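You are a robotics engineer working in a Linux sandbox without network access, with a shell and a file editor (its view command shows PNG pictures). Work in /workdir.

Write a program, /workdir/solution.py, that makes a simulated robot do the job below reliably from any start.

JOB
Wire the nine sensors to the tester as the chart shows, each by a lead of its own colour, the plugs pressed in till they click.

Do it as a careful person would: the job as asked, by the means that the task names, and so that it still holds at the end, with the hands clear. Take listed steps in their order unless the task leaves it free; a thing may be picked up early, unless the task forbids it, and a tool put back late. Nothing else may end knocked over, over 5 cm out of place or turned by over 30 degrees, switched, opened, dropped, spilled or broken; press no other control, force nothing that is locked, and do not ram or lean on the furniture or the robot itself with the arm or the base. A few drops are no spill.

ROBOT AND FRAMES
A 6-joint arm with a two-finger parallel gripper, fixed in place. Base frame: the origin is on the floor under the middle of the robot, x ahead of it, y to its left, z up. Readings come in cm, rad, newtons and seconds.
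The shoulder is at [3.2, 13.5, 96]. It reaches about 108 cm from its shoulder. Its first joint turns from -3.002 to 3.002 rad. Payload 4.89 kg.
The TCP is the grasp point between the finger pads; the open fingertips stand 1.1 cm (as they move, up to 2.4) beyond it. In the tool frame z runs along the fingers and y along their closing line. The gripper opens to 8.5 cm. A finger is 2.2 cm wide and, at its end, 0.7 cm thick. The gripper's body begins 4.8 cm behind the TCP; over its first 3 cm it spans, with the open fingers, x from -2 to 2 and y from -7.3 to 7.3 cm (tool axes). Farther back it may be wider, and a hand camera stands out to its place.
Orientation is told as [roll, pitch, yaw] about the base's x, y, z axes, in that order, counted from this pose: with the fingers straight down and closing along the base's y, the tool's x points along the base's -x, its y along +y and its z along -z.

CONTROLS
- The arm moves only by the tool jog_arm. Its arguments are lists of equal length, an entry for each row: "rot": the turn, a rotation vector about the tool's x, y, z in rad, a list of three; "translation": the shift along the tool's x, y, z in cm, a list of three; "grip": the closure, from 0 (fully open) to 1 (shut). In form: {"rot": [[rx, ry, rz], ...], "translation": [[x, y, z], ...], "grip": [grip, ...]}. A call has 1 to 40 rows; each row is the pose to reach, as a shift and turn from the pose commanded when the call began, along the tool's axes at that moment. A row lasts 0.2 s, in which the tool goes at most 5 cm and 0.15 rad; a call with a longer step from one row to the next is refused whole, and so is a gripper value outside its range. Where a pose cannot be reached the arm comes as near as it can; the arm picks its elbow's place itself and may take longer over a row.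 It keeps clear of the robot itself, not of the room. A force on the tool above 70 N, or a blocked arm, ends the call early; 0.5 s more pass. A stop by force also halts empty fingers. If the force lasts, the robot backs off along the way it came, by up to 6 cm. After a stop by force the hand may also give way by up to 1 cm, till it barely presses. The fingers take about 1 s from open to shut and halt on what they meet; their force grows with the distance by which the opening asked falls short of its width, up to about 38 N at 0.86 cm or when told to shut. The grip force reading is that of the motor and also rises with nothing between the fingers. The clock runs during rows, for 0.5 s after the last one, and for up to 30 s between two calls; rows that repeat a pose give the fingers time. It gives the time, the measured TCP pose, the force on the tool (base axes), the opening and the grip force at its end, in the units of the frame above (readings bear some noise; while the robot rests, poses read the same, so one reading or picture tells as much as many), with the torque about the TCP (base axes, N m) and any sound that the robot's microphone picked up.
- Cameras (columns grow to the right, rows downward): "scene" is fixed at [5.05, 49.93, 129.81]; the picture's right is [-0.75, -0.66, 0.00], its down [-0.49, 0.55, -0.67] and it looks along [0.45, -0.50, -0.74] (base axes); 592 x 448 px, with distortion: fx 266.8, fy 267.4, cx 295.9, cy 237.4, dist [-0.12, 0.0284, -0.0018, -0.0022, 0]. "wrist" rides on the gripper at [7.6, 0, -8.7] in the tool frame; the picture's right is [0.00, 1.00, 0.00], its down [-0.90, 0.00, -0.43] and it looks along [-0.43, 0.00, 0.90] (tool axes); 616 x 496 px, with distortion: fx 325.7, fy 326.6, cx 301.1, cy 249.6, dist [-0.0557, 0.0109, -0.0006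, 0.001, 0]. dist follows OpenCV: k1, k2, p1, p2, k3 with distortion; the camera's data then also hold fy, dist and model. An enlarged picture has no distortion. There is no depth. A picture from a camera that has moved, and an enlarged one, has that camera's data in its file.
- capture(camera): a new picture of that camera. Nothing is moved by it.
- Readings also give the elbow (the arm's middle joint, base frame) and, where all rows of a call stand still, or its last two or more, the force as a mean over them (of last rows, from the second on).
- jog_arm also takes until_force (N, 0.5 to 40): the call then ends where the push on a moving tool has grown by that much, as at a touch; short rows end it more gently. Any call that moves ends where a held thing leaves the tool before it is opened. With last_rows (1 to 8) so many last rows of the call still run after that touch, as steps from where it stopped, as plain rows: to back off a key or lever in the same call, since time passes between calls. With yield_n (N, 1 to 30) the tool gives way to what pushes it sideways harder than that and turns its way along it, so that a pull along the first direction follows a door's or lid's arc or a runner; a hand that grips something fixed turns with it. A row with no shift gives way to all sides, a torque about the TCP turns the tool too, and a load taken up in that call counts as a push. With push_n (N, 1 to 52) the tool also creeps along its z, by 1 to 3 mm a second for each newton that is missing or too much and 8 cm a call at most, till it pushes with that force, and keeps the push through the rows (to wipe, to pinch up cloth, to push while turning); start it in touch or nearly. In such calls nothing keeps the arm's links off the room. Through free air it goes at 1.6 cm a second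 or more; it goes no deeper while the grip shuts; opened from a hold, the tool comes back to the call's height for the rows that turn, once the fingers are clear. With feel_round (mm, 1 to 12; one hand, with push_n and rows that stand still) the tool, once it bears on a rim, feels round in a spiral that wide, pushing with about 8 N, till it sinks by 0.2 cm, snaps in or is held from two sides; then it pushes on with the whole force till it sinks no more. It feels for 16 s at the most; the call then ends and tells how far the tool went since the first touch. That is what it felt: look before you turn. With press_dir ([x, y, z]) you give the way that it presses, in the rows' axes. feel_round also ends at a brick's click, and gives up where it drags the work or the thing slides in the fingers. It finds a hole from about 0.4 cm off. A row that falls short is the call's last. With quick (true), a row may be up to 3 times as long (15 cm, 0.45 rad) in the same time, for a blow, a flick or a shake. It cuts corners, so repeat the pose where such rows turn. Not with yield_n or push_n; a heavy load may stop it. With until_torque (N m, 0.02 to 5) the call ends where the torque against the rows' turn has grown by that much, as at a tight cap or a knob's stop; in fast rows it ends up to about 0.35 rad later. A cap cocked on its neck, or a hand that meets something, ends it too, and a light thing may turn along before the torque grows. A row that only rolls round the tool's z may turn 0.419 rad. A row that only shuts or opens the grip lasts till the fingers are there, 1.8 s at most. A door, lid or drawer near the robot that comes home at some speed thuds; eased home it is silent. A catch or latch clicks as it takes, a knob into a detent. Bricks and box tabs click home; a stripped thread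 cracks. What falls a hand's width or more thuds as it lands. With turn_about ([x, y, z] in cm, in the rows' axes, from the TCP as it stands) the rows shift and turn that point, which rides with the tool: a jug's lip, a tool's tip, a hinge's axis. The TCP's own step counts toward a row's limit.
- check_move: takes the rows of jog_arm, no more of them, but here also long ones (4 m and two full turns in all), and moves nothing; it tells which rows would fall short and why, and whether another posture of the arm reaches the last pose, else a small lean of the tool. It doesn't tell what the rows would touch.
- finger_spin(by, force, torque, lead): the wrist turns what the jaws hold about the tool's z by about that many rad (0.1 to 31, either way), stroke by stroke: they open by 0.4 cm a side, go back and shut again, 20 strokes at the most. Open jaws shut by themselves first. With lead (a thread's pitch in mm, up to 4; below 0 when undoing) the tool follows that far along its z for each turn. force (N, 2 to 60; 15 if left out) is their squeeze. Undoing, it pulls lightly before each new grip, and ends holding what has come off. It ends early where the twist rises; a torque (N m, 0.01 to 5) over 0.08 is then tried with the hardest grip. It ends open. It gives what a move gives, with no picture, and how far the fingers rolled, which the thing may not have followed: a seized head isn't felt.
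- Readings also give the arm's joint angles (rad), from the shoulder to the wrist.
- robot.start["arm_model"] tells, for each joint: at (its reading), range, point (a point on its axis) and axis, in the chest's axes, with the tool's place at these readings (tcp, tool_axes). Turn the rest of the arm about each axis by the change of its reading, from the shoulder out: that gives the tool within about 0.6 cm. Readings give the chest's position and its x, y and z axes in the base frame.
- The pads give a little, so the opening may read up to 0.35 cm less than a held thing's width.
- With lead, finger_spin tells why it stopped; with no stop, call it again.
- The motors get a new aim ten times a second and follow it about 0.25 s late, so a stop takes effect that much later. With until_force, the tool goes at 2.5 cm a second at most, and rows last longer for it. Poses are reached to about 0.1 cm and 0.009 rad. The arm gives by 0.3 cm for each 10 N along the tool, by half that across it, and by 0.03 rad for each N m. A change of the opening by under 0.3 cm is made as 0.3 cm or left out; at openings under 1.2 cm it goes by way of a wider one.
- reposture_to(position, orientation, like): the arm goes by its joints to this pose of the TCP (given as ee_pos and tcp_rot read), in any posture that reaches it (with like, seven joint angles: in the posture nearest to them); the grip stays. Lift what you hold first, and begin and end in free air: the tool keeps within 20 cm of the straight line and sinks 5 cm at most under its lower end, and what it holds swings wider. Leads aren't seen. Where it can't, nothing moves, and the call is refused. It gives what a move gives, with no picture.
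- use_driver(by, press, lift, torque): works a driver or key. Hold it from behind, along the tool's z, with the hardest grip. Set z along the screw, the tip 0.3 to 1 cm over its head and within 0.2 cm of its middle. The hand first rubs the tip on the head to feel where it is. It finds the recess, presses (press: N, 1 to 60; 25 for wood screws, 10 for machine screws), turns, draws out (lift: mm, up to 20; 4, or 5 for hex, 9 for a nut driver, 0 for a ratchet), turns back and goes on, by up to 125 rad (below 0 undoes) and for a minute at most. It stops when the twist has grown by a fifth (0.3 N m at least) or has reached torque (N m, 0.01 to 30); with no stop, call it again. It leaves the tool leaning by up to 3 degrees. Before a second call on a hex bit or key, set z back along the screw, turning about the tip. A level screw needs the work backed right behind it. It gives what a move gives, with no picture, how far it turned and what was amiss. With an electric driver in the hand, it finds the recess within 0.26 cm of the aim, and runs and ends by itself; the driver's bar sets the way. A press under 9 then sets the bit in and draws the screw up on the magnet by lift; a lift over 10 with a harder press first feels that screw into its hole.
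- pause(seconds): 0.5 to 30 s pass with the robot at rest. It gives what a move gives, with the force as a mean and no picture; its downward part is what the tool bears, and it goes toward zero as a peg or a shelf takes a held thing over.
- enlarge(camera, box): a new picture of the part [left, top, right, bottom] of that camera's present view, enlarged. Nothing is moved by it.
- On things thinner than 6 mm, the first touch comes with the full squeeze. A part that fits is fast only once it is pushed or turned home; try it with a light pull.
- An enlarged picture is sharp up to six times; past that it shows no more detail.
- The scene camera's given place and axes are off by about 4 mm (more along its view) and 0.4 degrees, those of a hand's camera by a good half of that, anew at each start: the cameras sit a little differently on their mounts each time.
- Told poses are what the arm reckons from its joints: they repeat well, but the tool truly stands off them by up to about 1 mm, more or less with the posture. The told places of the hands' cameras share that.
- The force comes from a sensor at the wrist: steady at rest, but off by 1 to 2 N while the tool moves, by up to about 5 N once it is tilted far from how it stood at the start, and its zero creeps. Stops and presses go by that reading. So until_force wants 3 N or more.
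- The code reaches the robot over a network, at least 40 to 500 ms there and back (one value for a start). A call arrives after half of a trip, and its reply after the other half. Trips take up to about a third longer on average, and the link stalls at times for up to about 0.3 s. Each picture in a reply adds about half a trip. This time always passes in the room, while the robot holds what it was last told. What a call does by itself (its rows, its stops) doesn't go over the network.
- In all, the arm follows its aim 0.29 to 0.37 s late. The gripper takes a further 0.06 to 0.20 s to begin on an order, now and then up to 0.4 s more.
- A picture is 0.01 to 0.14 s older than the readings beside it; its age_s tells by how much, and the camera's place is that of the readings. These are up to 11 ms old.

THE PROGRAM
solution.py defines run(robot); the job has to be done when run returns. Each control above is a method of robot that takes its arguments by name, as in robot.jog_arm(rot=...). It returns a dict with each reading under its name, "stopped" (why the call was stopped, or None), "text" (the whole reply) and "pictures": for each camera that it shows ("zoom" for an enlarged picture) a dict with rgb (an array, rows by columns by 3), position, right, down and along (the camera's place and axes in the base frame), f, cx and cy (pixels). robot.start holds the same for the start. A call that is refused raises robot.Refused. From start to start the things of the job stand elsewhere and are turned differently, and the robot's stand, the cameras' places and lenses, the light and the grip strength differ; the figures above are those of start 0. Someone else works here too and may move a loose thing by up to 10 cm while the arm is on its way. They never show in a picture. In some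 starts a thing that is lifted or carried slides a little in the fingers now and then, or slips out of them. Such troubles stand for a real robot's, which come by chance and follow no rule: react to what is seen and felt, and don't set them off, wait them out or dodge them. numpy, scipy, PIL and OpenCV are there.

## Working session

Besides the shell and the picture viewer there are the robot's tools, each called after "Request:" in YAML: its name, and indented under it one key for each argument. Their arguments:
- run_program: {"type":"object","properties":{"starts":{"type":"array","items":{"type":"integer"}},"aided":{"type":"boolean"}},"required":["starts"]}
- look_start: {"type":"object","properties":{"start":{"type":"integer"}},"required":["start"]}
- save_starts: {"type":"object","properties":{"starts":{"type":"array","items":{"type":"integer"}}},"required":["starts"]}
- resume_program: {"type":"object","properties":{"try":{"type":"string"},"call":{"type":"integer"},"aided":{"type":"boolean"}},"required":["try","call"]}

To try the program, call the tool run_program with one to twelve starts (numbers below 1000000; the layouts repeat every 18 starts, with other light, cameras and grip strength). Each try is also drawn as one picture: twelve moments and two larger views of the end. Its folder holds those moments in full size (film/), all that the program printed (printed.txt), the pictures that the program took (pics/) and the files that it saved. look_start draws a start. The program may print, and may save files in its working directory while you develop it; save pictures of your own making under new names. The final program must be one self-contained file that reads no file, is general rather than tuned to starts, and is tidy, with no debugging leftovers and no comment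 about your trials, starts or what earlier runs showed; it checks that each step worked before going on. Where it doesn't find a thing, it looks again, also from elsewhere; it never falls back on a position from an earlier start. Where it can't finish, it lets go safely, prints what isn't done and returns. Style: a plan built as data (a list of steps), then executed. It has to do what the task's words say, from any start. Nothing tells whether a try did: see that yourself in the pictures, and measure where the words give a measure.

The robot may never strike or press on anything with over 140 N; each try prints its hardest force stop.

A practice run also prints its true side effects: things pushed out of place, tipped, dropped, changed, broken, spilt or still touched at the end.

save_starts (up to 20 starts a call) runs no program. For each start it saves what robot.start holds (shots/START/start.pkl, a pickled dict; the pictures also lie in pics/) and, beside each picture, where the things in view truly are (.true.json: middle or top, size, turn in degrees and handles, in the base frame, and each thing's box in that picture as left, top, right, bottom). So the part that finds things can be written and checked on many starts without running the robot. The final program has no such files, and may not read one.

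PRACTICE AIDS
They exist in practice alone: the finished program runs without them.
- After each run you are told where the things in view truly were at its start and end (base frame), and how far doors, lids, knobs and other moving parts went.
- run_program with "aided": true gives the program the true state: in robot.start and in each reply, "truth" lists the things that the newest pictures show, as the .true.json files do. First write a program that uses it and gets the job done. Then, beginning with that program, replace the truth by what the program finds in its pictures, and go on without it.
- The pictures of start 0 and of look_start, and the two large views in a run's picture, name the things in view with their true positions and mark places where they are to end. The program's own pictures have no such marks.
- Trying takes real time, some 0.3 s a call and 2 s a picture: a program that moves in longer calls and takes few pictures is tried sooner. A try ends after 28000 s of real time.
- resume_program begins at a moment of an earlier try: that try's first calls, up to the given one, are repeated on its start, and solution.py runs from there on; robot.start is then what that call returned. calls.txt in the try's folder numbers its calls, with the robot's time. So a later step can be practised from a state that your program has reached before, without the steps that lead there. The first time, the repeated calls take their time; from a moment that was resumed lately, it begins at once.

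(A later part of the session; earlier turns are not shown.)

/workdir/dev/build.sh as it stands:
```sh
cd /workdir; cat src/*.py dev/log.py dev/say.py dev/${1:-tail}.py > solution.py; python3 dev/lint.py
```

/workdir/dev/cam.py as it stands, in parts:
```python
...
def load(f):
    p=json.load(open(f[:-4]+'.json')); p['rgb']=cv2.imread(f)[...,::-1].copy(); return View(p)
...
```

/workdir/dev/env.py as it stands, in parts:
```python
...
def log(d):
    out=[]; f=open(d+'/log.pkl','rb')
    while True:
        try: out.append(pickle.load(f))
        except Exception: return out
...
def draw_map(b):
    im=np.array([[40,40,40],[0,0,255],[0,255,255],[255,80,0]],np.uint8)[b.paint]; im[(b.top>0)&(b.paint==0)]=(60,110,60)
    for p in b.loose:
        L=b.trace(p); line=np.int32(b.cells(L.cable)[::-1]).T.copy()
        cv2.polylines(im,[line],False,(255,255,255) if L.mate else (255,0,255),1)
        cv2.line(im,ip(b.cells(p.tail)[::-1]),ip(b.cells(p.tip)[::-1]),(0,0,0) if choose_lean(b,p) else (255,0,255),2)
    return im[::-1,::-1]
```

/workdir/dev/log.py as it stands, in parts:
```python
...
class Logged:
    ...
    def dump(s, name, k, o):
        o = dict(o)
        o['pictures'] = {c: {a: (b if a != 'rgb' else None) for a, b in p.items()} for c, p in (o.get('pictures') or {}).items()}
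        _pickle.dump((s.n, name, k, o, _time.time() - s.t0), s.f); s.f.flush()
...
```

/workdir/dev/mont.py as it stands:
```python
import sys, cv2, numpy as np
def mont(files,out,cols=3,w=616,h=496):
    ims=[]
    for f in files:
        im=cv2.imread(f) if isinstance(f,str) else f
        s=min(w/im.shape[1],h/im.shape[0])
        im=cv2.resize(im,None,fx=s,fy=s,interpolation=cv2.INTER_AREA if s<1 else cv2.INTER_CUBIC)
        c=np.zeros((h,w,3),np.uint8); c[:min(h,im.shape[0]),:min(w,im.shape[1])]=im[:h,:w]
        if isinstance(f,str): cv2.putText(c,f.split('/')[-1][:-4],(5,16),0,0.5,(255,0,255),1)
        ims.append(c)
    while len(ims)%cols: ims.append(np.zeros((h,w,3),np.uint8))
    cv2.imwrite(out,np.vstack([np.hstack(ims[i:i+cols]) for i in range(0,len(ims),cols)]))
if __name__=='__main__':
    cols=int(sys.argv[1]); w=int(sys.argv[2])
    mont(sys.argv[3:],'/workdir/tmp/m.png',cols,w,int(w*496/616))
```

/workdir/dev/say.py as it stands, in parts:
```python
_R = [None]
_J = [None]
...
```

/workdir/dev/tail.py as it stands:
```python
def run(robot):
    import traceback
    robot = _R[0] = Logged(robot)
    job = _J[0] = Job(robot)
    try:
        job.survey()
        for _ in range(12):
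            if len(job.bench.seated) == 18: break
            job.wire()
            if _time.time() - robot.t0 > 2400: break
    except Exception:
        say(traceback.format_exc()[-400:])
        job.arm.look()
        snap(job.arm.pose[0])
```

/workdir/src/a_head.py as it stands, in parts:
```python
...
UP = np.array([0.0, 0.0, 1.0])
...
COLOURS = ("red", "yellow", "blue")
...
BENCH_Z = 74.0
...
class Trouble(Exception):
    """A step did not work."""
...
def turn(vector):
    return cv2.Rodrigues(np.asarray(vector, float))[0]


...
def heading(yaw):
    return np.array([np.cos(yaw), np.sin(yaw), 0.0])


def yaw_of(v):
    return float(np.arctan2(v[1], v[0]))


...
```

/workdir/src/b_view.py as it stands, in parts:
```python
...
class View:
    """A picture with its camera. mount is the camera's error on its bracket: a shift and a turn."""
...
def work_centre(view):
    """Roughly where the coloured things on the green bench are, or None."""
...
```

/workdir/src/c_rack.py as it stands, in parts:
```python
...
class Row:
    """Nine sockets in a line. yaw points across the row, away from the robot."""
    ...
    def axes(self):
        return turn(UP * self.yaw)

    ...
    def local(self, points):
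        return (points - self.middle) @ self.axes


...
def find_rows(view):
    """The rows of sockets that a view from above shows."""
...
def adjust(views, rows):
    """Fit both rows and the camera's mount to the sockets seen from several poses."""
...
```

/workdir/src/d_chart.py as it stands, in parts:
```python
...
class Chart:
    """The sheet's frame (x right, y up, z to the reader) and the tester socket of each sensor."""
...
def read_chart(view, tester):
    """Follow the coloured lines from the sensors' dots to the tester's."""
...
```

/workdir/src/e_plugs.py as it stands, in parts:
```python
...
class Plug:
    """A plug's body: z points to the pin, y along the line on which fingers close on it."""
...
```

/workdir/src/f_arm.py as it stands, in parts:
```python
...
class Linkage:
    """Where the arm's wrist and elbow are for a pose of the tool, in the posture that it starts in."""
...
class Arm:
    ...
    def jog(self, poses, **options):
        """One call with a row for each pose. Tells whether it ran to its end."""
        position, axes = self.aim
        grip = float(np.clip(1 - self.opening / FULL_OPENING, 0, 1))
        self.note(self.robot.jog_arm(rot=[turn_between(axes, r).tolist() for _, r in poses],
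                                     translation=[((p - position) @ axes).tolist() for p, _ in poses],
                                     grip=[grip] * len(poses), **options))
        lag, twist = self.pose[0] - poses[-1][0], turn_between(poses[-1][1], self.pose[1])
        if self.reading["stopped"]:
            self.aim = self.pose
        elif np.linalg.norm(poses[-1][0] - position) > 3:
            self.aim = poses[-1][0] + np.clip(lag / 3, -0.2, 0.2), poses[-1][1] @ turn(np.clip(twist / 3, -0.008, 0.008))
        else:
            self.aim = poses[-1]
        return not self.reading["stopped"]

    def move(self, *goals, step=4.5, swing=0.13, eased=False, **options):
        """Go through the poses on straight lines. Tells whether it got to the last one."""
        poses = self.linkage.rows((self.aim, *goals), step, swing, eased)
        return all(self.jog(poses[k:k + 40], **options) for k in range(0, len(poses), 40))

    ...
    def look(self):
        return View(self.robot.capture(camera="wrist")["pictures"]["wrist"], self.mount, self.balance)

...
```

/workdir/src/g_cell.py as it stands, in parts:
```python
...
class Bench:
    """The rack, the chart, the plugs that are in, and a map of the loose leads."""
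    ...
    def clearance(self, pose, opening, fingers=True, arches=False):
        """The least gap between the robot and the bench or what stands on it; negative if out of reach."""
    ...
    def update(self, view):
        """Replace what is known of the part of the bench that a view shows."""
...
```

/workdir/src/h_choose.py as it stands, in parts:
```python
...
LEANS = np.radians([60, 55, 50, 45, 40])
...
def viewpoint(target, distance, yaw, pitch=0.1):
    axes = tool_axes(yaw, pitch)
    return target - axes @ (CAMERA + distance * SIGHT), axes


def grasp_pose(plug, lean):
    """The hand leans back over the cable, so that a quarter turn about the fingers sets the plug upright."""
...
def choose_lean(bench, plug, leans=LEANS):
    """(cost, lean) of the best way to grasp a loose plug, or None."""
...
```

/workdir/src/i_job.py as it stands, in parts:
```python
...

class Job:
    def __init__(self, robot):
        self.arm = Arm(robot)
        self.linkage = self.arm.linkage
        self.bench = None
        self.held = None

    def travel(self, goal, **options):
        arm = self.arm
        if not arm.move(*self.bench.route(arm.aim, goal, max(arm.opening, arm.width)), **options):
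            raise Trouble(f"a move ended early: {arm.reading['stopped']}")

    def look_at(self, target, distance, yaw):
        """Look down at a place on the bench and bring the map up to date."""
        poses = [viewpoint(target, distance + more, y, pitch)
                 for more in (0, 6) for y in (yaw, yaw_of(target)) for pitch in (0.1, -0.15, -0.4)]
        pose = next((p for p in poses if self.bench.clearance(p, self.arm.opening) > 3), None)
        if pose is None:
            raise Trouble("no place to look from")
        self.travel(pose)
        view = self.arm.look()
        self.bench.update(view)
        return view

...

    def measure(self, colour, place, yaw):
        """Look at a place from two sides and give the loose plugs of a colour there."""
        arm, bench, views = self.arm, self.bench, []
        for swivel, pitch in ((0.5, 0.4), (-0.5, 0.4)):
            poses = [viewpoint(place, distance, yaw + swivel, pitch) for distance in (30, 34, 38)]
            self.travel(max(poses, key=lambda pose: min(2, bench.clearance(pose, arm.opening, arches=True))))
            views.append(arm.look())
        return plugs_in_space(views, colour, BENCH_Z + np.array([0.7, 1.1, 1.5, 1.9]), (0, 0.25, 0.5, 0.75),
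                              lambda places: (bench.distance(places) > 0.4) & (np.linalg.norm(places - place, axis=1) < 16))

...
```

View /workdir/tmp/m.png

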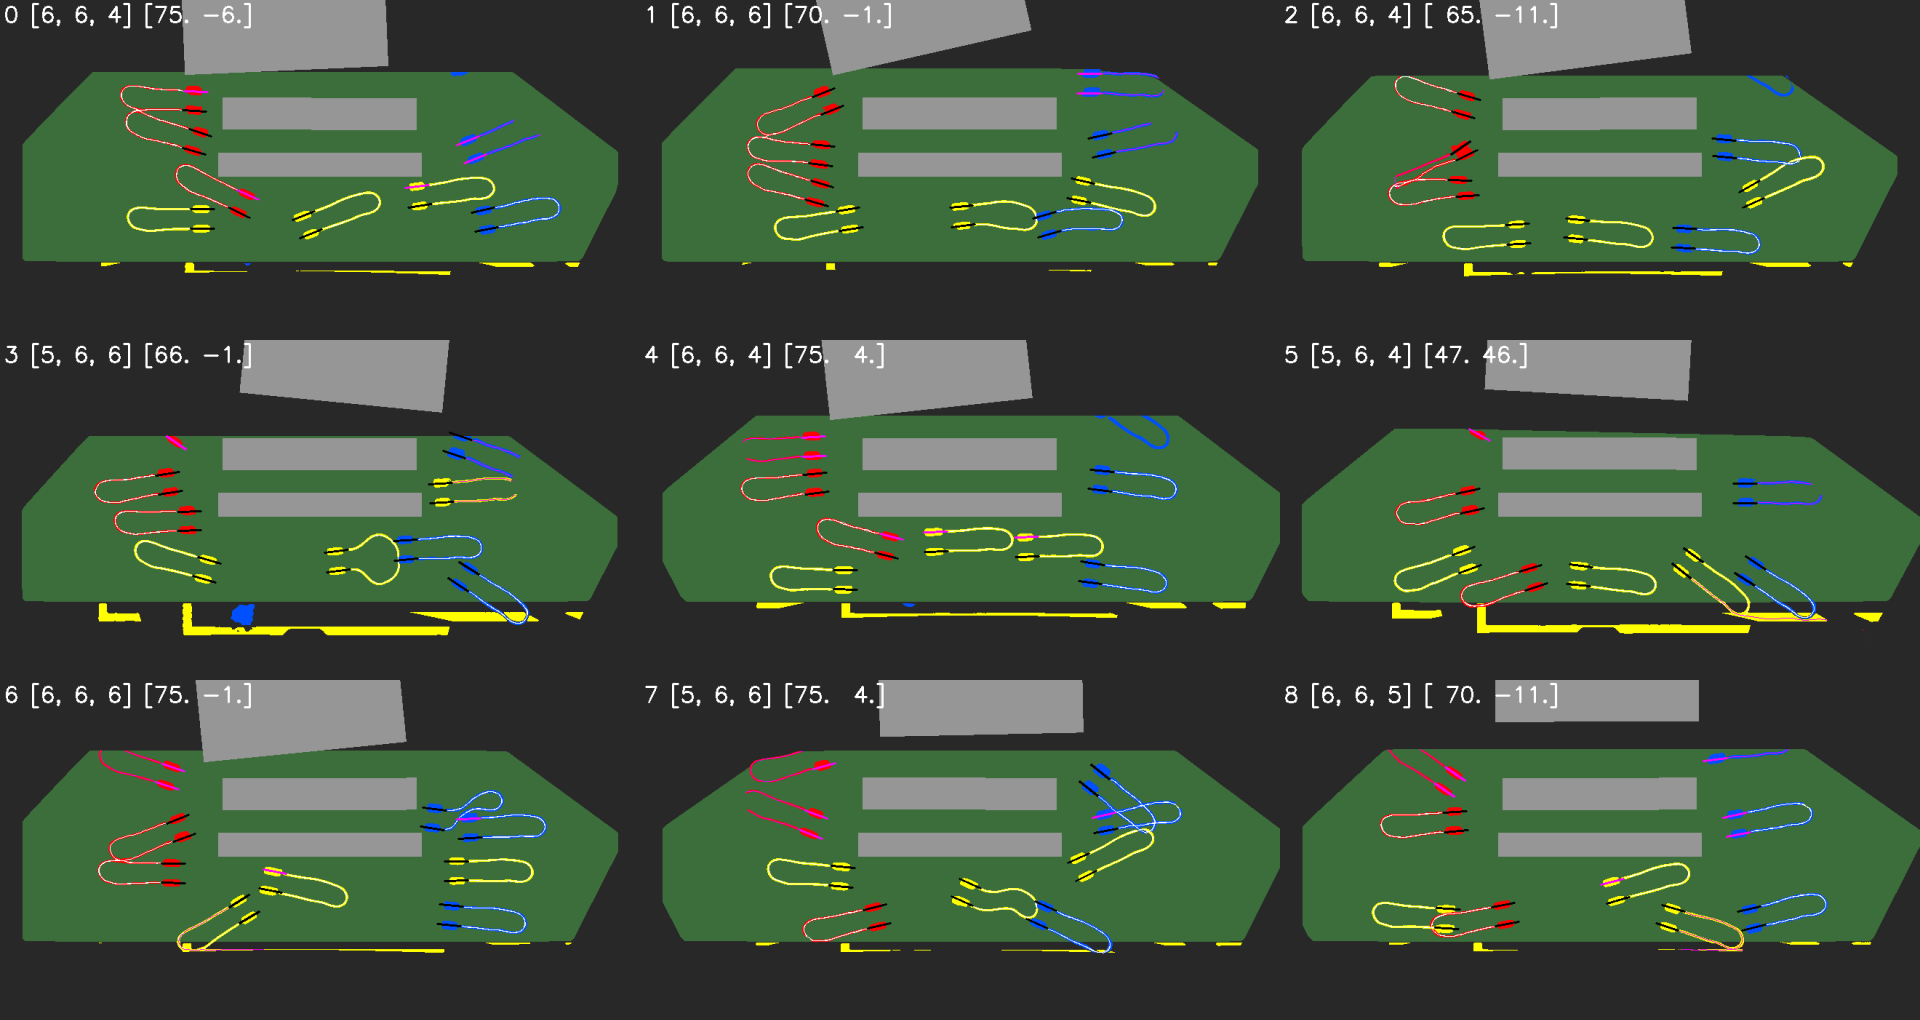

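```bash
cd /workdir && python3 - <<'E'
import re
s=open('src/i_job.py').read()
a=s.index('    def look_at('); b=s.index('    def measure(')
s=s[:a]+'''    def view_of(self, target, distance, yaw, pitch=0.1):
        """A picture of a place, from the asked side or else from where the arm can go."""
        poses = [viewpoint(target, distance + more, y, p) for more in (0, 6, 12) for y in (yaw, yaw_of(target))
                 for p in (pitch, pitch - 0.2, pitch - 0.4, pitch - 0.6, pitch - 0.8)]
        pose = next((p for p in poses if self.bench.clearance(p, self.arm.opening, arches=True) > 2), None)
        if pose is None:
            raise Trouble("there is no place to look from")
        self.travel(pose)
        return self.arm.look()

    def find_rack(self):
        """Look from above, first where the scene camera suggests, till both rows of sockets are in view."""
        arm = self.arm
        places = [70 * heading(bearing) + BENCH_Z * UP for bearing in (0, 0.4, 0.8, 0.2, -0.4, -0.8, -0.2)]
        centre = work_centre(View(arm.robot.start["pictures"]["scene"]))
        if centre is not None:
            places = [turn(swing * UP) @ centre for swing in (0, 0.15, -0.15)] + places
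        for place in places:
            place = min(np.linalg.norm(place[:2]), 78) * heading(yaw_of(place)) + (BENCH_Z + 7) * UP
            arm.move(viewpoint(place, 42, yaw_of(place), 0))
            view = arm.look()
            rows = find_rows(view)
            if len(rows) == 2 and np.linalg.norm(rows["sensor"].local(rows["tester"].middle)[:2] - [10.5, 0]) < 5:
                return view, rows
        raise Trouble("the sensors and the tester were not found")

    def survey(self):
        """Measure the sockets, read the chart and map the loose leads."""
        arm = self.arm
        view, rows = self.find_rack()
        views, row = [view], rows["sensor"]
        back, left, _ = row.axes.T
        for swivel in (0, 0.25, -0.25, 0.5):
            for target, distance, yaw, pitch in ((row.middle + 3 * back - 6 * left, 29, -1.0, 0.0),
                                                 (row.middle + 3 * back + 6 * left, 29, 1.0, 0.0),
                                                 (row.middle + 22 * back + 5 * UP, 42, 0.0, -0.6)):
                arm.move(viewpoint(target, distance + 8 * abs(swivel), row.yaw + yaw + swivel, pitch))
                views.append(arm.look())
            try:
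                sheet = views[-1]
                self.bench = Bench(self.linkage, rows, read_chart(sheet, rows["tester"]))
                views += [self.view_of(self.bench.place(*zone, 0), 44, row.yaw, 0.0) for zone in ZONES]
                rows, arm.mount = adjust(views, rows)
                self.bench = Bench(self.linkage, rows, read_chart(sheet, rows["tester"]))
            except Trouble as trouble:
                print(f"Looking again: {trouble}.")
                continue
            for view in views[:1] + views[-len(ZONES):]:
                self.bench.update(view)
            return
        raise Trouble("the sockets and the chart could not be measured")

'''+s[b:]
s=s.replace('class Job:','''ZONES = ((13, 31), (-9, 32), (-12, 0), (-9, -32), (13, -31))     # parts of the bench, behind and left of the sensors


class Job:''')
open('src/i_job.py','w').write(s)
s=open('src/f_arm.py').read()
s=s.replace('''        if self.reading["stopped"]:
            self.aim = self.pose
''','''        arrived = not self.reading["stopped"] and "out of reach" not in self.reading["text"]
        if not arrived:
            self.aim = self.pose
''').replace('''        return not self.reading["stopped"]
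''','''        return arrived
''')
open('src/f_arm.py','w').write(s)
open('dev/tail_survey.py','w').write('''def run(robot):
    robot = _R[0] = Logged(robot)
    job = _J[0] = Job(robot)
    job.survey()
    b = job.bench
    _pickle.dump(dict(rows={a:(r.middle,r.yaw) for a,r in b.rows.items()},chart=(b.chart.origin,b.chart.axes,b.chart.wiring),paint=b.paint,top=b.top,loose=[(p.colour,p.centre,p.axes) for p in b.loose],mount=job.arm.mount),open('bench.pkl','wb'))
    print([sum(p.colour == c for p in b.loose) for c in COLOURS])
''')
E
cat >> dev/env.py <<'E'
def load_bench(d):
    z=pickle.load(open(d+'/bench.pkl','rb'))
    b=Bench(Linkage(log(d)[0][3]),{k:Row(*r) for k,r in z['rows'].items()},Chart(*z['chart']))
    b.paint,b.top,b.loose=z['paint'],z['top'],[Plug(*p) for p in z['loose']]
    return b
E
sh dev/build.sh tail_survey
```

```text
NO ATTR 1201 self.look_at
NO ATTR 1190 self.look_at
```

Request:
run_program:
  starts: [0,4,5,6,9,10,11,12,13,15,16,17]
  aided: true

```text
start 0: the program ran to its end; ended at 27 s after 18 calls; force stops 0; side effects: none; picture: runs/012_start0/film.png
truly, at the start (base frame, cm): red lead middle [71.4, 18.1, 74.3]; red plug middle [65.7, 10.6, 74.7], turned -117.0 degrees; red plug middle [69.3, 8.9, 74.7], turned -80.0 degrees; yellow lead middle [64.3, 27.4, 74.3]; yellow plug middle [62.3, 18.1, 74.7], turned -91.0 degrees; yellow plug middle [66.3, 18.2, 74.7], turned -55.0 degrees; blue lead middle [65.9, -49.2, 74.3]; red lead middle [82.9, 28.1, 74.3]; red plug middle [78.3, 19.9, 74.7], turned -134.0 degrees; red plug middle [82.1, 18.7, 74.7], turned 93.0 degrees; yellow lead middle [66.4, -12.2, 74.3]; yellow plug middle [61.3, -4.2, 74.7], turned -66.0 degrees; yellow plug middle [65.0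, -2.8, 74.7], turned -1.0 degrees; red lead middle [89.2, 28.9, 74.3]; red plug middle [86.6, 19.8, 74.7], turned 45.0 degrees; red plug middle [90.6, 19.6, 74.7], turned -62.0 degrees
truly, at the end (base frame, cm): red lead middle [71.4, 18.1, 74.3]; red plug middle [65.7, 10.6, 74.7], turned -117.0 degrees; red plug middle [69.3, 8.9, 74.7], turned -80.0 degrees; yellow lead middle [64.3, 27.4, 74.3]; yellow plug middle [62.3, 18.1, 74.7], turned -91.0 degrees; yellow plug middle [66.3, 18.2, 74.7], turned -55.0 degrees; blue lead middle [65.9, -49.2, 74.3]; red lead middle [82.9, 28.1, 74.3]; red plug middle [78.3, 19.9, 74.7], turned -134.0 degrees; red plug middle [82.1, 18.7, 74.7], turned 93.0 degrees; yellow lead middle [66.4, -12.2, 74.3]; yellow plug middle [61.3, -4.2, 74.7], turned -66.0 degrees; yellow plug middle [65.0, -2.8, 74.7], turned -1.0 degrees; blue lead middle [82.0, -45.9, 74.3]; blue plug middle [76.7, -38.1, 74.7], turned -65.0 degrees; blue plug middle [80.4, -36.6, 74.7], turned 0.0 degrees
[6, 6, 6]

start 4: the program ran to its end; ended at 27 s after 18 calls; force stops 0; side effects: none; picture: runs/012_start4/film.png
truly, at the start (base frame, cm): red lead middle [69.3, 27.5, 74.3]; red plug middle [65.0, 19.0, 74.7], turned -106.0 degrees; red plug middle [68.9, 18.1, 74.7], turned -70.0 degrees; yellow lead middle [60.3, 36.8, 74.3]; yellow plug middle [58.0, 27.6, 74.7], turned -93.0 degrees; yellow plug middle [62.0, 27.5, 74.7], turned -56.0 degrees; blue lead middle [60.2, -32.4, 74.3]; blue plug middle [59.4, -23.0, 74.7], turned -94.0 degrees; blue plug middle [63.4, -23.5, 74.7], turned -29.0 degrees; red lead middle [79.0, 42.8, 74.3]; red plug middle [77.9, 33.4, 74.7], turned -86.0 degrees; red plug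 middle [81.9, 33.8, 74.7], turned -50.0 degrees; yellow lead middle [68.3, -0.4, 74.3]; yellow plug middle [65.8, 8.7, 74.7], turned -84.0 degrees; yellow plug middle [69.8, 8.9, 74.7], turned -19.0 degrees; blue lead middle [79.4, -34.4, 74.3]
truly, at the end (base frame, cm): red lead middle [69.3, 27.5, 74.3]; red plug middle [65.0, 19.0, 74.7], turned -106.0 degrees; red plug middle [68.9, 18.1, 74.7], turned -70.0 degrees; yellow lead middle [60.3, 36.8, 74.3]; yellow plug middle [58.0, 27.6, 74.7], turned -93.0 degrees; yellow plug middle [62.0, 27.5, 74.7], turned -56.0 degrees; blue lead middle [60.2, -32.4, 74.3]; blue plug middle [59.4, -23.0, 74.7], turned -94.0 degrees; blue plug middle [63.4, -23.5, 74.7], turned -29.0 degrees; red plug middle [77.9, 33.4, 74.7], turned -86.0 degrees; yellow lead middle [68.3, -0.4, 74.3]; yellow plug middle [65.8, 8.7, 74.7], turned -84.0 degrees; yellow plug middle [69.8, 8.9, 74.7], turned -19.0 degrees; blue lead middle [79.4, -34.4, 74.3]; blue plug middle [78.5, -25.0, 74.7], turned -94.0 degrees; blue plug middle [82.4, -25.4, 74.7], turned -28.0 degrees
[6, 6, 6]

start 5: the program ran to its end; ended at 31 s after 18 calls; force stops 0; side effects: none; picture: runs/012_start5/film.png
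truly, at the start (base frame, cm): red lead middle [18.5, 49.0, 74.3]; red plug middle [25.8, 42.9, 74.7], turned -27.0 degrees; red plug middle [27.6, 46.4, 74.7], turned 5.0 degrees; yellow lead middle [11.2, 60.8, 74.3]; yellow plug middle [18.7, 55.1, 74.7], turned -26.0 degrees; yellow plug middle [20.4, 58.7, 74.7], turned 10.0 degrees; blue lead middle [61.2, 4.9, 74.3]; blue plug middle [57.3, 13.5, 74.7], turned -77.0 degrees; blue plug middle [61.2, 14.3, 74.7], turned 20.0 degrees; red lead middle [20.9, 70.0, 74.3]; red plug middle [27.5, 63.3, 74.7], turned -35.0 degrees; red plug middle [29.7, 66.7, 74.7], turned 2.0 degrees; yellow lead middle [39.6, 30.8, 74.3]; yellow plug middle [32.3, 36.9, 74.7], turned -49.0 degrees; yellow plug middle [35.4, 39.4, 74.7], turned 16.0 degrees; blue lead middle [76.5, 19.5, 74.3]
truly, at the end (base frame, cm): red lead middle [18.5, 49.0, 74.3]; red plug middle [25.8, 42.9, 74.7], turned -27.0 degrees; red plug middle [27.6, 46.4, 74.7], turned 5.0 degrees; yellow plug middle [18.7, 55.1, 74.7], turned -26.0 degrees; yellow plug middle [20.4, 58.7, 74.7], turned 10.0 degrees; blue lead middle [61.2, 4.9, 74.3]; blue plug middle [57.3, 13.5, 74.7], turned -77.0 degrees; blue plug middle [61.2, 14.3, 74.7], turned 20.0 degrees; red plug middle [27.5, 63.3, 74.7], turned -35.0 degrees; red plug middle [29.7, 66.7, 74.7], turned 2.0 degrees; yellow lead middle [39.6, 30.8, 74.3]; yellow plug middle [32.3, 36.9, 74.7], turned -49.0 degrees; yellow plug middle [35.4, 39.4, 74.7], turned 16.0 degrees; blue lead middle [76.5, 19.5, 74.3]; blue plug middle [68.5, 24.6, 74.7], turned -42.0 degrees; blue plug middle [71.3, 27.4, 74.7], turned 24.0 degrees
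[6, 6, 6]

start 6: the program ran to its end; ended at 28 s after 18 calls; force stops 0; side effects: none; picture: runs/012_start6/film.png
truly, at the start (base frame, cm): red lead middle [69.7, 38.4, 74.3]; red plug middle [67.6, 29.2, 74.7], turned -84.0 degrees; red plug middle [71.6, 29.2, 74.7], turned -24.0 degrees; yellow lead middle [57.4, 22.4, 74.3]; yellow plug middle [60.5, 13.5, 74.7], turned -98.0 degrees; yellow plug middle [63.9, 15.5, 74.7], turned -71.0 degrees; blue lead middle [60.0, -37.2, 74.3]; blue plug middle [59.0, -27.8, 74.7], turned -93.0 degrees; blue plug middle [62.9, -28.2, 74.7], turned -28.0 degrees; red lead middle [75.7, 36.3, 74.3]; red plug middle [77.0, 26.9, 74.7], turned 129.0 degrees; red plug middle [80.7, 28.3, 74.7], turned -54.0 degrees; yellow lead middle [65.9, -0.3, 74.3]; yellow plug middle [66.0, 9.1, 74.7], turned -100.0 degrees; yellow plug middle [69.9, 8.2, 74.7], turned -35.0 degrees; blue lead middle [79.3, -41.2, 74.3]
truly, at the end (base frame, cm): red lead middle [69.7, 38.4, 74.3]; red plug middle [67.6, 29.2, 74.7], turned -84.0 degrees; red plug middle [71.6, 29.2, 74.7], turned -24.0 degrees; yellow lead middle [57.4, 22.4, 74.3]; yellow plug middle [60.5, 13.5, 74.7], turned -98.0 degrees; yellow plug middle [63.9, 15.5, 74.7], turned -71.0 degrees; blue lead middle [60.0, -37.2, 74.3]; blue plug middle [59.0, -27.8, 74.7], turned -93.0 degrees; blue plug middle [62.9, -28.2, 74.7], turned -28.0 degrees; red lead middle [75.7, 36.3, 74.3]; red plug middle [77.0, 26.9, 74.7], turned 129.0 degrees; red plug middle [80.7, 28.3, 74.7], turned -54.0 degrees; yellow lead middle [65.9, -0.3, 74.3]; yellow plug middle [66.0, 9.1, 74.7], turned -100.0 degrees; yellow plug middle [69.9, 8.2, 74.7],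 turned -35.0 degrees; blue lead middle [79.3, -41.2, 74.3]
[6, 6, 6]

start 9: the program ran to its end; ended at 26 s after 18 calls; force stops 0; side effects: none; picture: runs/012_start9/film.png
truly, at the start (base frame, cm): red lead middle [63.5, 19.4, 74.3]; red plug middle [62.9, 9.8, 74.7], turned 69.0 degrees; red plug middle [66.3, 11.9, 74.7], turned -119.0 degrees; yellow lead middle [60.6, 34.3, 74.3]; yellow plug middle [57.9, 25.2, 74.7], turned -107.0 degrees; yellow plug middle [61.9, 24.9, 74.7], turned 174.0 degrees; blue lead middle [67.7, -29.3, 74.6]; blue plug middle [63.4, -22.2, 74.7], turned -117.0 degrees; blue plug middle [67.2, -21.0, 74.7], turned -31.0 degrees; red lead middle [78.0, 34.4, 74.3]; red plug middle [78.0, 25.0, 74.7], turned -79.0 degrees; red plug middle [81.9, 25.8, 74.7], turned -43.0 degrees; yellow lead middle [66.4, -18.3, 75.0]; yellow plug middle [62.5, -14.3, 74.7], turned 179.0 degrees; yellow plug middle [66.4, -13.6, 74.7], turned -145.0 degrees; blue lead middle [76.8, -44.1, 74.3]
truly, at the end (base frame, cm): red lead middle [63.5, 19.4, 74.3]; red plug middle [62.9, 9.8, 74.7], turned 69.0 degrees; red plug middle [66.3, 11.9, 74.7], turned -119.0 degrees; yellow lead middle [60.6, 34.3, 74.3]; yellow plug middle [57.9, 25.2, 74.7], turned -107.0 degrees; yellow plug middle [61.9, 24.9, 74.7], turned 174.0 degrees; blue lead middle [67.7, -29.3, 74.6]; blue plug middle [63.4, -22.2, 74.7], turned -117.0 degrees; blue plug middle [67.2, -21.0, 74.7], turned -31.0 degrees; red lead middle [78.0, 34.4, 74.3]; red plug middle [78.0, 25.0, 74.7], turned -79.0 degrees; red plug middle [81.9, 25.8, 74.7], turned -43.0 degrees; yellow lead middle [66.4, -18.3, 75.0]; yellow plug middle [62.5, -14.3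, 74.7], turned 179.0 degrees; yellow plug middle [66.4, -13.6, 74.7], turned -145.0 degrees; blue lead middle [76.8, -44.1, 74.3]
[6, 6, 6]

start 10: the program ran to its end; ended at 30 s after 18 calls; force stops 0; side effects: none; picture: runs/012_start10/film.png
truly, at the start (base frame, cm): red lead middle [60.9, 19.4, 74.3]; red plug middle [61.0, 9.9, 74.7], turned -79.0 degrees; red plug middle [64.9, 10.8, 74.7], turned -42.0 degrees; yellow lead middle [54.6, 22.1, 74.3]; yellow plug middle [53.3, 12.7, 74.7], turned -87.0 degrees; yellow plug middle [57.3, 13.0, 74.7], turned -51.0 degrees; blue lead middle [57.9, -30.3, 74.5]; blue plug middle [59.2, -20.8, 74.7], turned 141.0 degrees; blue plug middle [62.8, -22.5, 74.7], turned -27.0 degrees; red lead middle [75.7, 29.5, 74.3]; red plug middle [69.9, 22.0, 74.7], turned -117.0 degrees; red plug middle [73.5, 20.3, 74.7], turned -81.0 degrees; yellow lead middle [56.6, -19.4, 74.5]; yellow plug middle [55.8, -13.9, 74.7], turned 60.0 degrees; yellow plug middle [59.8, -13.7, 74.7], turned -22.0 degrees; blue lead middle [74.1, -41.7, 74.3]
truly, at the end (base frame, cm): red lead middle [60.9, 19.4, 74.3]; red plug middle [61.0, 9.9, 74.7], turned -79.0 degrees; red plug middle [64.9, 10.8, 74.7], turned -42.0 degrees; yellow lead middle [54.6, 22.1, 74.3]; yellow plug middle [53.3, 12.7, 74.7], turned -87.0 degrees; yellow plug middle [57.3, 13.0, 74.7], turned -51.0 degrees; blue lead middle [57.9, -30.3, 74.5]; blue plug middle [59.2, -20.8, 74.7], turned 141.0 degrees; blue plug middle [62.8, -22.5, 74.7], turned -27.0 degrees; red lead middle [75.7, 29.5, 74.3]; red plug middle [69.9, 22.0, 74.7], turned -117.0 degrees; red plug middle [73.5, 20.3, 74.7], turned -81.0 degrees; yellow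 lead middle [56.6, -19.4, 74.5]; yellow plug middle [55.8, -13.9, 74.7], turned 60.0 degrees; yellow plug middle [59.8, -13.7, 74.7], turned -22.0 degrees; blue lead middle [74.1, -41.7, 74.3]
[6, 6, 6]

start 11: the program ran to its end; ended at 25 s after 18 calls; force stops 0; side effects: none; picture: runs/012_start11/film.png
truly, at the start (base frame, cm): red lead middle [65.0, 24.3, 74.4]; red plug middle [65.9, 14.9, 74.7], turned -153.0 degrees; red plug middle [69.5, 16.6, 74.7], turned -71.0 degrees; yellow lead middle [65.7, 32.5, 74.3]; yellow plug middle [66.9, 23.2, 74.7], turned 114.0 degrees; yellow plug middle [70.7, 24.5, 74.7], turned -24.0 degrees; blue lead middle [67.8, -40.8, 74.5]; blue plug middle [64.5, -32.0, 74.7], turned -90.0 degrees; blue plug middle [68.0, -31.3, 74.7], turned -79.0 degrees; red lead middle [74.0, 32.4, 74.3]; red plug middle [76.0, 23.2, 74.7], turned -67.0 degrees; red plug middle [79.6, 24.8, 74.7], turned -31.0 degrees; yellow lead middle [75.0, -11.3, 74.3]; yellow plug middle [69.9, -3.8, 74.7], turned -101.0 degrees; yellow plug middle [73.3, -1.7, 74.7], turned 94.0 degrees; blue lead middle [82.3, -41.0, 74.3]
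truly, at the end (base frame, cm): red lead middle [65.0, 24.3, 74.4]; red plug middle [65.9, 14.9, 74.7], turned -153.0 degrees; red plug middle [69.5, 16.6, 74.7], turned -71.0 degrees; yellow lead middle [65.7, 32.5, 74.3]; yellow plug middle [66.9, 23.2, 74.7], turned 114.0 degrees; yellow plug middle [70.7, 24.5, 74.7], turned -24.0 degrees; blue lead middle [67.8, -40.8, 74.5]; blue plug middle [64.5, -32.0, 74.7], turned -90.0 degrees; blue plug middle [68.0, -31.3, 74.7], turned -79.0 degrees; red lead middle [74.0, 32.4, 74.3]; red plug middle [76.0, 23.2, 74.7], turned -67.0 degrees; red plug middle [79.6, 24.8, 74.7], turned -31.0 degrees; yellow lead middle [75.0, -11.3, 74.3]; yellow plug middle [69.9, -3.8, 74.7], turned -101.0 degrees; yellow plug middle [73.3, -1.7, 74.7], turned 94.0 degrees; blue lead middle [82.3, -41.0, 74.3]
[6, 6, 6]

start 12: the program ran to its end; ended at 31 s after 18 calls; force stops 0; side effects: none; picture: runs/012_start12/film.png
truly, at the start (base frame, cm): red lead middle [63.8, 18.8, 74.3]; red plug middle [59.1, 10.7, 74.7], turned -109.0 degrees; red plug middle [62.9, 9.4, 74.7], turned -73.0 degrees; yellow lead middle [50.0, 22.9, 74.3]; yellow plug middle [47.5, 13.7, 74.7], turned -94.0 degrees; yellow plug middle [51.5, 13.5, 74.7], turned -58.0 degrees; blue lead middle [59.9, -38.1, 74.3]; blue plug middle [55.9, -29.5, 74.7], turned 104.0 degrees; blue plug middle [59.8, -28.6, 74.7], turned 35.0 degrees; red lead middle [70.7, 21.2, 74.3]; red plug middle [68.1, 12.1, 74.7], turned -95.0 degrees; red plug middle [72.1, 11.8, 74.7], turned -59.0 degrees; yellow lead middle [55.6, -22.0, 74.3]; yellow plug middle [52.7, -14.1, 74.7], turned -120.0 degrees; yellow plug middle [56.3, -12.5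, 74.7], turned -124.0 degrees; blue lead middle [69.4, -56.4, 74.3]
truly, at the end (base frame, cm): red lead middle [63.8, 18.8, 74.3]; red plug middle [59.1, 10.7, 74.7], turned -109.0 degrees; red plug middle [62.9, 9.4, 74.7], turned -73.0 degrees; yellow lead middle [50.0, 22.9, 74.3]; yellow plug middle [47.5, 13.7, 74.7], turned -94.0 degrees; yellow plug middle [51.5, 13.5, 74.7], turned -58.0 degrees; blue lead middle [59.9, -38.1, 74.3]; blue plug middle [55.9, -29.5, 74.7], turned 104.0 degrees; blue plug middle [59.8, -28.6, 74.7], turned 35.0 degrees; red lead middle [70.7, 21.2, 74.3]; red plug middle [68.1, 12.1, 74.7], turned -95.0 degrees; red plug middle [72.1, 11.8, 74.7], turned -59.0 degrees; yellow lead middle [55.6, -22.0, 74.3]; yellow plug middle [52.7, -14.1, 74.7], turned -120.0 degrees; yellow plug middle [56.3, -12.5, 74.7], turned -124.0 degrees; blue lead middle [69.4, -56.4, 74.3]
[6, 6, 6]

start 13: the program ran to its end; ended at 26 s after 18 calls; force stops 0; side effects: none; picture: runs/012_start13/film.png
truly, at the start (base frame, cm): red lead middle [65.1, 8.1, 74.3]; red plug middle [59.5, 0.2, 74.7], turned 57.0 degrees; red plug middle [63.4, -0.6, 74.7], turned -132.0 degrees; yellow lead middle [59.9, 21.9, 74.3]; yellow plug middle [62.1, 12.7, 74.7], turned -65.0 degrees; yellow plug middle [65.7, 14.5, 74.7], turned 22.0 degrees; blue lead middle [65.6, -39.9, 74.3]; blue plug middle [63.6, -31.7, 74.7], turned -124.0 degrees; blue plug middle [67.4, -30.4, 74.7], turned -64.0 degrees; red lead middle [78.6, 18.2, 74.3]; red plug middle [78.1, 8.8, 74.7], turned -82.0 degrees; red plug middle [82.1, 9.5, 74.7], turned -46.0 degrees; yellow lead middle [66.5, -28.4, 74.3]; yellow plug middle [61.6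, -20.3, 74.7], turned -52.0 degrees; yellow plug middle [65.4, -19.0, 74.7], turned 24.0 degrees; blue lead middle [78.7, -53.7, 74.3]
truly, at the end (base frame, cm): red lead middle [65.1, 8.1, 74.3]; red plug middle [59.5, 0.2, 74.7], turned 57.0 degrees; red plug middle [63.4, -0.6, 74.7], turned -132.0 degrees; yellow lead middle [59.9, 21.9, 74.3]; yellow plug middle [62.1, 12.7, 74.7], turned -65.0 degrees; yellow plug middle [65.7, 14.5, 74.7], turned 22.0 degrees; blue lead middle [65.6, -39.9, 74.3]; red lead middle [78.6, 18.2, 74.3]; red plug middle [78.1, 8.8, 74.7], turned -82.0 degrees; red plug middle [82.1, 9.5, 74.7], turned -46.0 degrees; yellow lead middle [66.5, -28.4, 74.3]; yellow plug middle [61.6, -20.3, 74.7], turned -52.0 degrees; yellow plug middle [65.4, -19.0, 74.7], turned 24.0 degrees; blue lead middle [78.7, -53.7, 74.3]; blue plug middle [75.8, -44.7, 74.7], turned -81.0 degrees; blue plug middle [79.8, -44.3, 74.7], turned -16.0 degrees
[6, 6, 6]

start 15: the program ran to its end; ended at 25 s after 18 calls; force stops 0; side effects: none; picture: runs/012_start15/film.png
truly, at the start (base frame, cm): red lead middle [63.1, 21.5, 74.3]; red plug middle [65.6, 12.4, 74.7], turned 106.0 degrees; red plug middle [69.1, 14.2, 74.7], turned 127.0 degrees; yellow lead middle [62.2, 29.1, 74.4]; yellow plug middle [64.1, 19.8, 74.7], turned -67.0 degrees; yellow plug middle [67.7, 21.5, 74.7], turned 28.0 degrees; blue lead middle [72.0, -26.1, 74.5]; blue plug middle [66.1, -19.0, 74.7], turned 133.0 degrees; blue plug middle [69.5, -17.0, 74.7], turned 179.0 degrees; red lead middle [85.8, 33.5, 74.3]; red plug middle [80.0, 26.0, 74.7], turned -117.0 degrees; red plug middle [83.6, 24.3, 74.7], turned -81.0 degrees; yellow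 lead middle [68.7, -12.9, 74.3]; yellow plug middle [70.9, -5.3, 74.7], turned -155.0 degrees; yellow plug middle [74.8, -5.6, 74.7], turned 7.0 degrees; blue lead middle [84.0, -36.5, 74.3]
truly, at the end (base frame, cm): red lead middle [63.1, 21.5, 74.3]; red plug middle [65.6, 12.4, 74.7], turned 106.0 degrees; red plug middle [69.1, 14.2, 74.7], turned 127.0 degrees; yellow lead middle [62.2, 29.1, 74.4]; yellow plug middle [64.1, 19.8, 74.7], turned -67.0 degrees; yellow plug middle [67.7, 21.5, 74.7], turned 28.0 degrees; blue lead middle [72.0, -26.1, 74.5]; blue plug middle [66.1, -19.0, 74.7], turned 133.0 degrees; blue plug middle [69.5, -17.0, 74.7], turned 179.0 degrees; red lead middle [85.8, 33.5, 74.3]; red plug middle [80.0, 26.0, 74.7], turned -117.0 degrees; red plug middle [83.6, 24.3, 74.7], turned -81.0 degrees; yellow lead middle [68.7, -12.9, 74.3]; yellow plug middle [70.9, -5.3, 74.7], turned -155.0 degrees; yellow plug middle [74.8, -5.6, 74.7], turned 7.0 degrees; blue lead middle [84.0, -36.5, 74.3]
[6, 6, 6]

start 16: the program ran to its end; ended at 33 s after 18 calls; force stops 0; side effects: none; picture: runs/012_start16/film.png
truly, at the start (base frame, cm): red lead middle [56.3, 18.8, 74.8]; red plug middle [49.4, 12.0, 74.7], turned 57.0 degrees; red plug middle [53.2, 10.7, 74.7], turned 152.0 degrees; yellow lead middle [49.0, 30.3, 74.3]; yellow plug middle [51.6, 21.2, 74.7], turned -93.0 degrees; yellow plug middle [55.1, 23.1, 74.7], turned 118.0 degrees; blue lead middle [54.2, -35.1, 74.3]; blue plug middle [52.1, -25.9, 74.7], turned -86.0 degrees; blue plug middle [56.1, -25.8, 74.7], turned -21.0 degrees; red lead middle [57.3, 25.9, 74.3]; red plug middle [61.0, 17.2, 74.7], turned 105.0 degrees; red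 plug middle [64.3, 19.5, 74.7], turned 6.0 degrees; yellow lead middle [52.5, -5.5, 74.3]; yellow plug middle [50.6, 3.8, 74.7], turned -88.0 degrees; yellow plug middle [54.6, 3.8, 74.7], turned -23.0 degrees; blue lead middle [70.9, -40.3, 74.3]
truly, at the end (base frame, cm): red lead middle [56.3, 18.8, 74.8]; red plug middle [49.4, 12.0, 74.7], turned 57.0 degrees; red plug middle [53.2, 10.7, 74.7], turned 152.0 degrees; yellow lead middle [49.0, 30.3, 74.3]; yellow plug middle [51.6, 21.2, 74.7], turned -93.0 degrees; yellow plug middle [55.1, 23.1, 74.7], turned 118.0 degrees; blue lead middle [54.2, -35.1, 74.3]; blue plug middle [52.1, -25.9, 74.7], turned -86.0 degrees; blue plug middle [56.1, -25.8, 74.7], turned -21.0 degrees; red lead middle [57.3, 25.9, 74.3]; red plug middle [61.0, 17.2, 74.7], turned 105.0 degrees; red plug middle [64.3, 19.5, 74.7], turned 6.0 degrees; yellow lead middle [52.5, -5.5, 74.3]; yellow plug middle [50.6, 3.8, 74.7], turned -88.0 degrees; yellow plug middle [54.6, 3.8, 74.7], turned -23.0 degrees; blue lead middle [70.9, -40.3, 74.3]
[6, 6, 6]

start 17: the program ran to its end; ended at 29 s after 18 calls; force stops 0; side effects: none; picture: runs/012_start17/film.png
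truly, at the start (base frame, cm): red lead middle [69.4, 35.5, 74.5]; red plug middle [63.7, 28.1, 74.7], turned -39.0 degrees; red plug middle [67.3, 26.3, 74.7], turned 27.0 degrees; yellow lead middle [52.2, 37.1, 74.3]; yellow plug middle [54.3, 27.9, 74.7], turned -97.0 degrees; yellow plug middle [57.9, 29.6, 74.7], turned -55.0 degrees; blue lead middle [57.9, -22.6, 74.4]; blue plug middle [58.7, -13.2, 74.7], turned -168.0 degrees; blue plug middle [62.6, -14.2, 74.7], turned 172.0 degrees; red lead middle [70.7, 40.6, 75.7]; red plug middle [71.2, 31.2, 74.9], turned -173.0 degrees; red plug middle [73.4, 32.1, 74.9], turned -163.0 degrees; yellow lead middle [59.6, -5.6, 74.3]; yellow plug middle [55.1, 2.7, 74.7], turned 90.0 degrees; yellow plug middle [59.0, 3.8, 74.7], turned -83.0 degrees; blue lead middle [74.2, -34.0, 74.3]
truly, at the end (base frame, cm): red lead middle [69.4, 35.5, 74.5]; red plug middle [63.7, 28.1, 74.7], turned -39.0 degrees; red plug middle [67.3, 26.3, 74.7], turned 27.0 degrees; yellow lead middle [52.2, 37.1, 74.3]; yellow plug middle [54.3, 27.9, 74.7], turned -97.0 degrees; yellow plug middle [57.9, 29.6, 74.7], turned -55.0 degrees; blue lead middle [57.9, -22.6, 74.4]; blue plug middle [58.7, -13.2, 74.7], turned -168.0 degrees; blue plug middle [62.6, -14.2, 74.7], turned 172.0 degrees; red lead middle [70.7, 40.6, 75.7]; red plug middle [71.2, 31.2, 74.9], turned -173.0 degrees; red plug middle [73.4, 32.1, 74.9], turned -163.0 degrees; yellow lead middle [59.6, -5.6, 74.3]; yellow plug middle [55.1, 2.7, 74.7], turned 90.0 degrees; yellow plug middle [59.0, 3.8, 74.7], turned -83.0 degrees; blue lead middle [74.2, -34.0, 74.3]
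[5, 6, 6]
```

```bash
cd /workdir && python3 - <<'E'
exec(open('dev/env.py').read())
ims=[]
for k in [0, 4, 5, 6, 9, 10, 11, 12, 13, 15, 16, 17]:
    b=load_bench(f'runs/012_start{k}')
    im=draw_map(b)[::-1,::-1].copy()
    d=b.distance(b.ground+0.5*UP)<0; im[d]=(150,150,150)
    im=im[::-1,::-1].copy(); cv2.putText(im,f'{k} {b.frame.middle[:2].round(0)}',(5,30),0,1,(255,255,255),2)
    ims.append(im[:410])
    out=[]
    for p in b.loose:
        if choose_lean(b,p,LEANS[:3]) is None:
            best=None
            for roll in (0,10,-10,20,-20,30,-30,40,-40):
                ok=[]
                for lean in range(-45,61,15):
                    pos,ax=grasp_pose(p,np.radians(lean)); R=turn(p.way*np.radians(roll))
                    if min(b.clearance((p.centre+R@(pos-p.centre)+r*UP,R@ax),2.6,fingers=False) for r in (0,3))>0.6: ok.append(lean)
                if ok: best=(roll,ok[0],ok[-1]); break
            out.append(f'{p.colour[0]}{b.frame.local(p.centre)[:2].round().astype(int)} r{np.linalg.norm(p.centre[:2]):.0f} {best}')
    print(k,'; '.join(out))
mont(ims,'tmp/m.png',3,640,300)
E
```

```text
0 b[ 19 -28] r101 (0, -30, -30); b[ 23 -28] r104 (-20, -30, 0); b[  5 -31] r88 (0, -15, 15); b[  1 -32] r86 (0, -30, 15); y[ -4 -20] r76 (0, 15, 60); y[-10   3] r65 (0, -45, 45); r[-6 15] r70 (0, -45, -15); r[ 7 25] r84 (0, 0, 45); r[15 26] r93 (0, -15, 30); r[11 26] r89 (0, -15, 45)
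4 b[ 22 -30] r101 (-10, 15, 60); y[ -7 -14] r69 (-10, -30, 60); y[-6  5] r70 (-20, -30, 45); r[-7 14] r71 (10, -30, 15); r[ 6 30] r88 (0, -15, 45); r[10 30] r92 (0, -15, 15); r[14 30] r96 (0, -15, 0)
5 b[ 20 -24] r89 (0, -15, 45); r[18 23] r86 (0, 0, 15); r[14 25] r83 (0, 0, 15)
6 b[  5 -31] r87 (0, -30, 30); y[-6  9] r70 (-10, 30, 45); r[12 31] r93 (0, -15, 15); r[16 30] r96 (0, 0, 0)
9 b[  4 -29] r87 (0, -15, 45); b[ 13 -28] r95 (0, -15, 0); b[  9 -28] r91 (0, -15, 15); y[-9 -7] r68 (0, -45, 30); r[25 22] r102 (20, 15, 30); r[21 21] r98 (10, 15, 45)
10 b[ 14 -31] r92 (0, -30, 30); b[ 18 -31] r96 (0, -30, 0); r[-6 17] r66 (0, 30, 30); r[24 27] r97 (0, -15, 0); r[21 29] r94 (0, -15, 0)
11 b[  6 -31] r92 (0, -15, 30); b[ 15 -28] r100 (-10, 0, 0); b[ 11 -28] r96 (0, -15, 0); y[-11  -3] r70 (0, -45, 30); y[-7 -1] r73 (0, -45, 0); r[17 28] r101 (10, 0, 0); r[13 29] r98 (0, -15, -15)
12 b[  3 -31] r83 (0, -30, 45); b[  7 -31] r87 (0, -15, 30); b[ 12 -30] r90 (0, -15, 15); b[ 16 -30] r94 (0, -30, 0); y[-9  4] r58 (0, -45, 30); b[ -6 -13] r66 (-10, -30, 0)
13 b[  4 -28] r91 (0, -15, 15); b[  0 -29] r88 (0, -15, 15); b[ 18 -26] r102 (-10, -15, -15); b[ 22 -26] r106 (-20, -15, -15); y[-10  -3] r68 (0, -45, 45); y[ -4 -23] r82 (0, 0, 45); b[ -8 -14] r74 (0, -45, 15); r[14 29] r91 (0, -15, 30)
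15 b[  1 -26] r86 (0, -15, 45); b[  5 -26] r89 (0, -15, 30); b[ 15 -29] r100 (-10, 0, 0); b[ 19 -29] r104 (-10, -30, -30); y[-6 -5] r75 (-20, -15, 60); r[ 3 25] r87 (0, 0, 30); r[-1 27] r84 (0, -30, 30); r[12 30] r97 (0, -15, 0); r[16 29] r101 (10, 0, 0)
16 b[ 15 -31] r89 (0, -30, 30)
17 r[-3 22] r72 (0, 0, 60)
```

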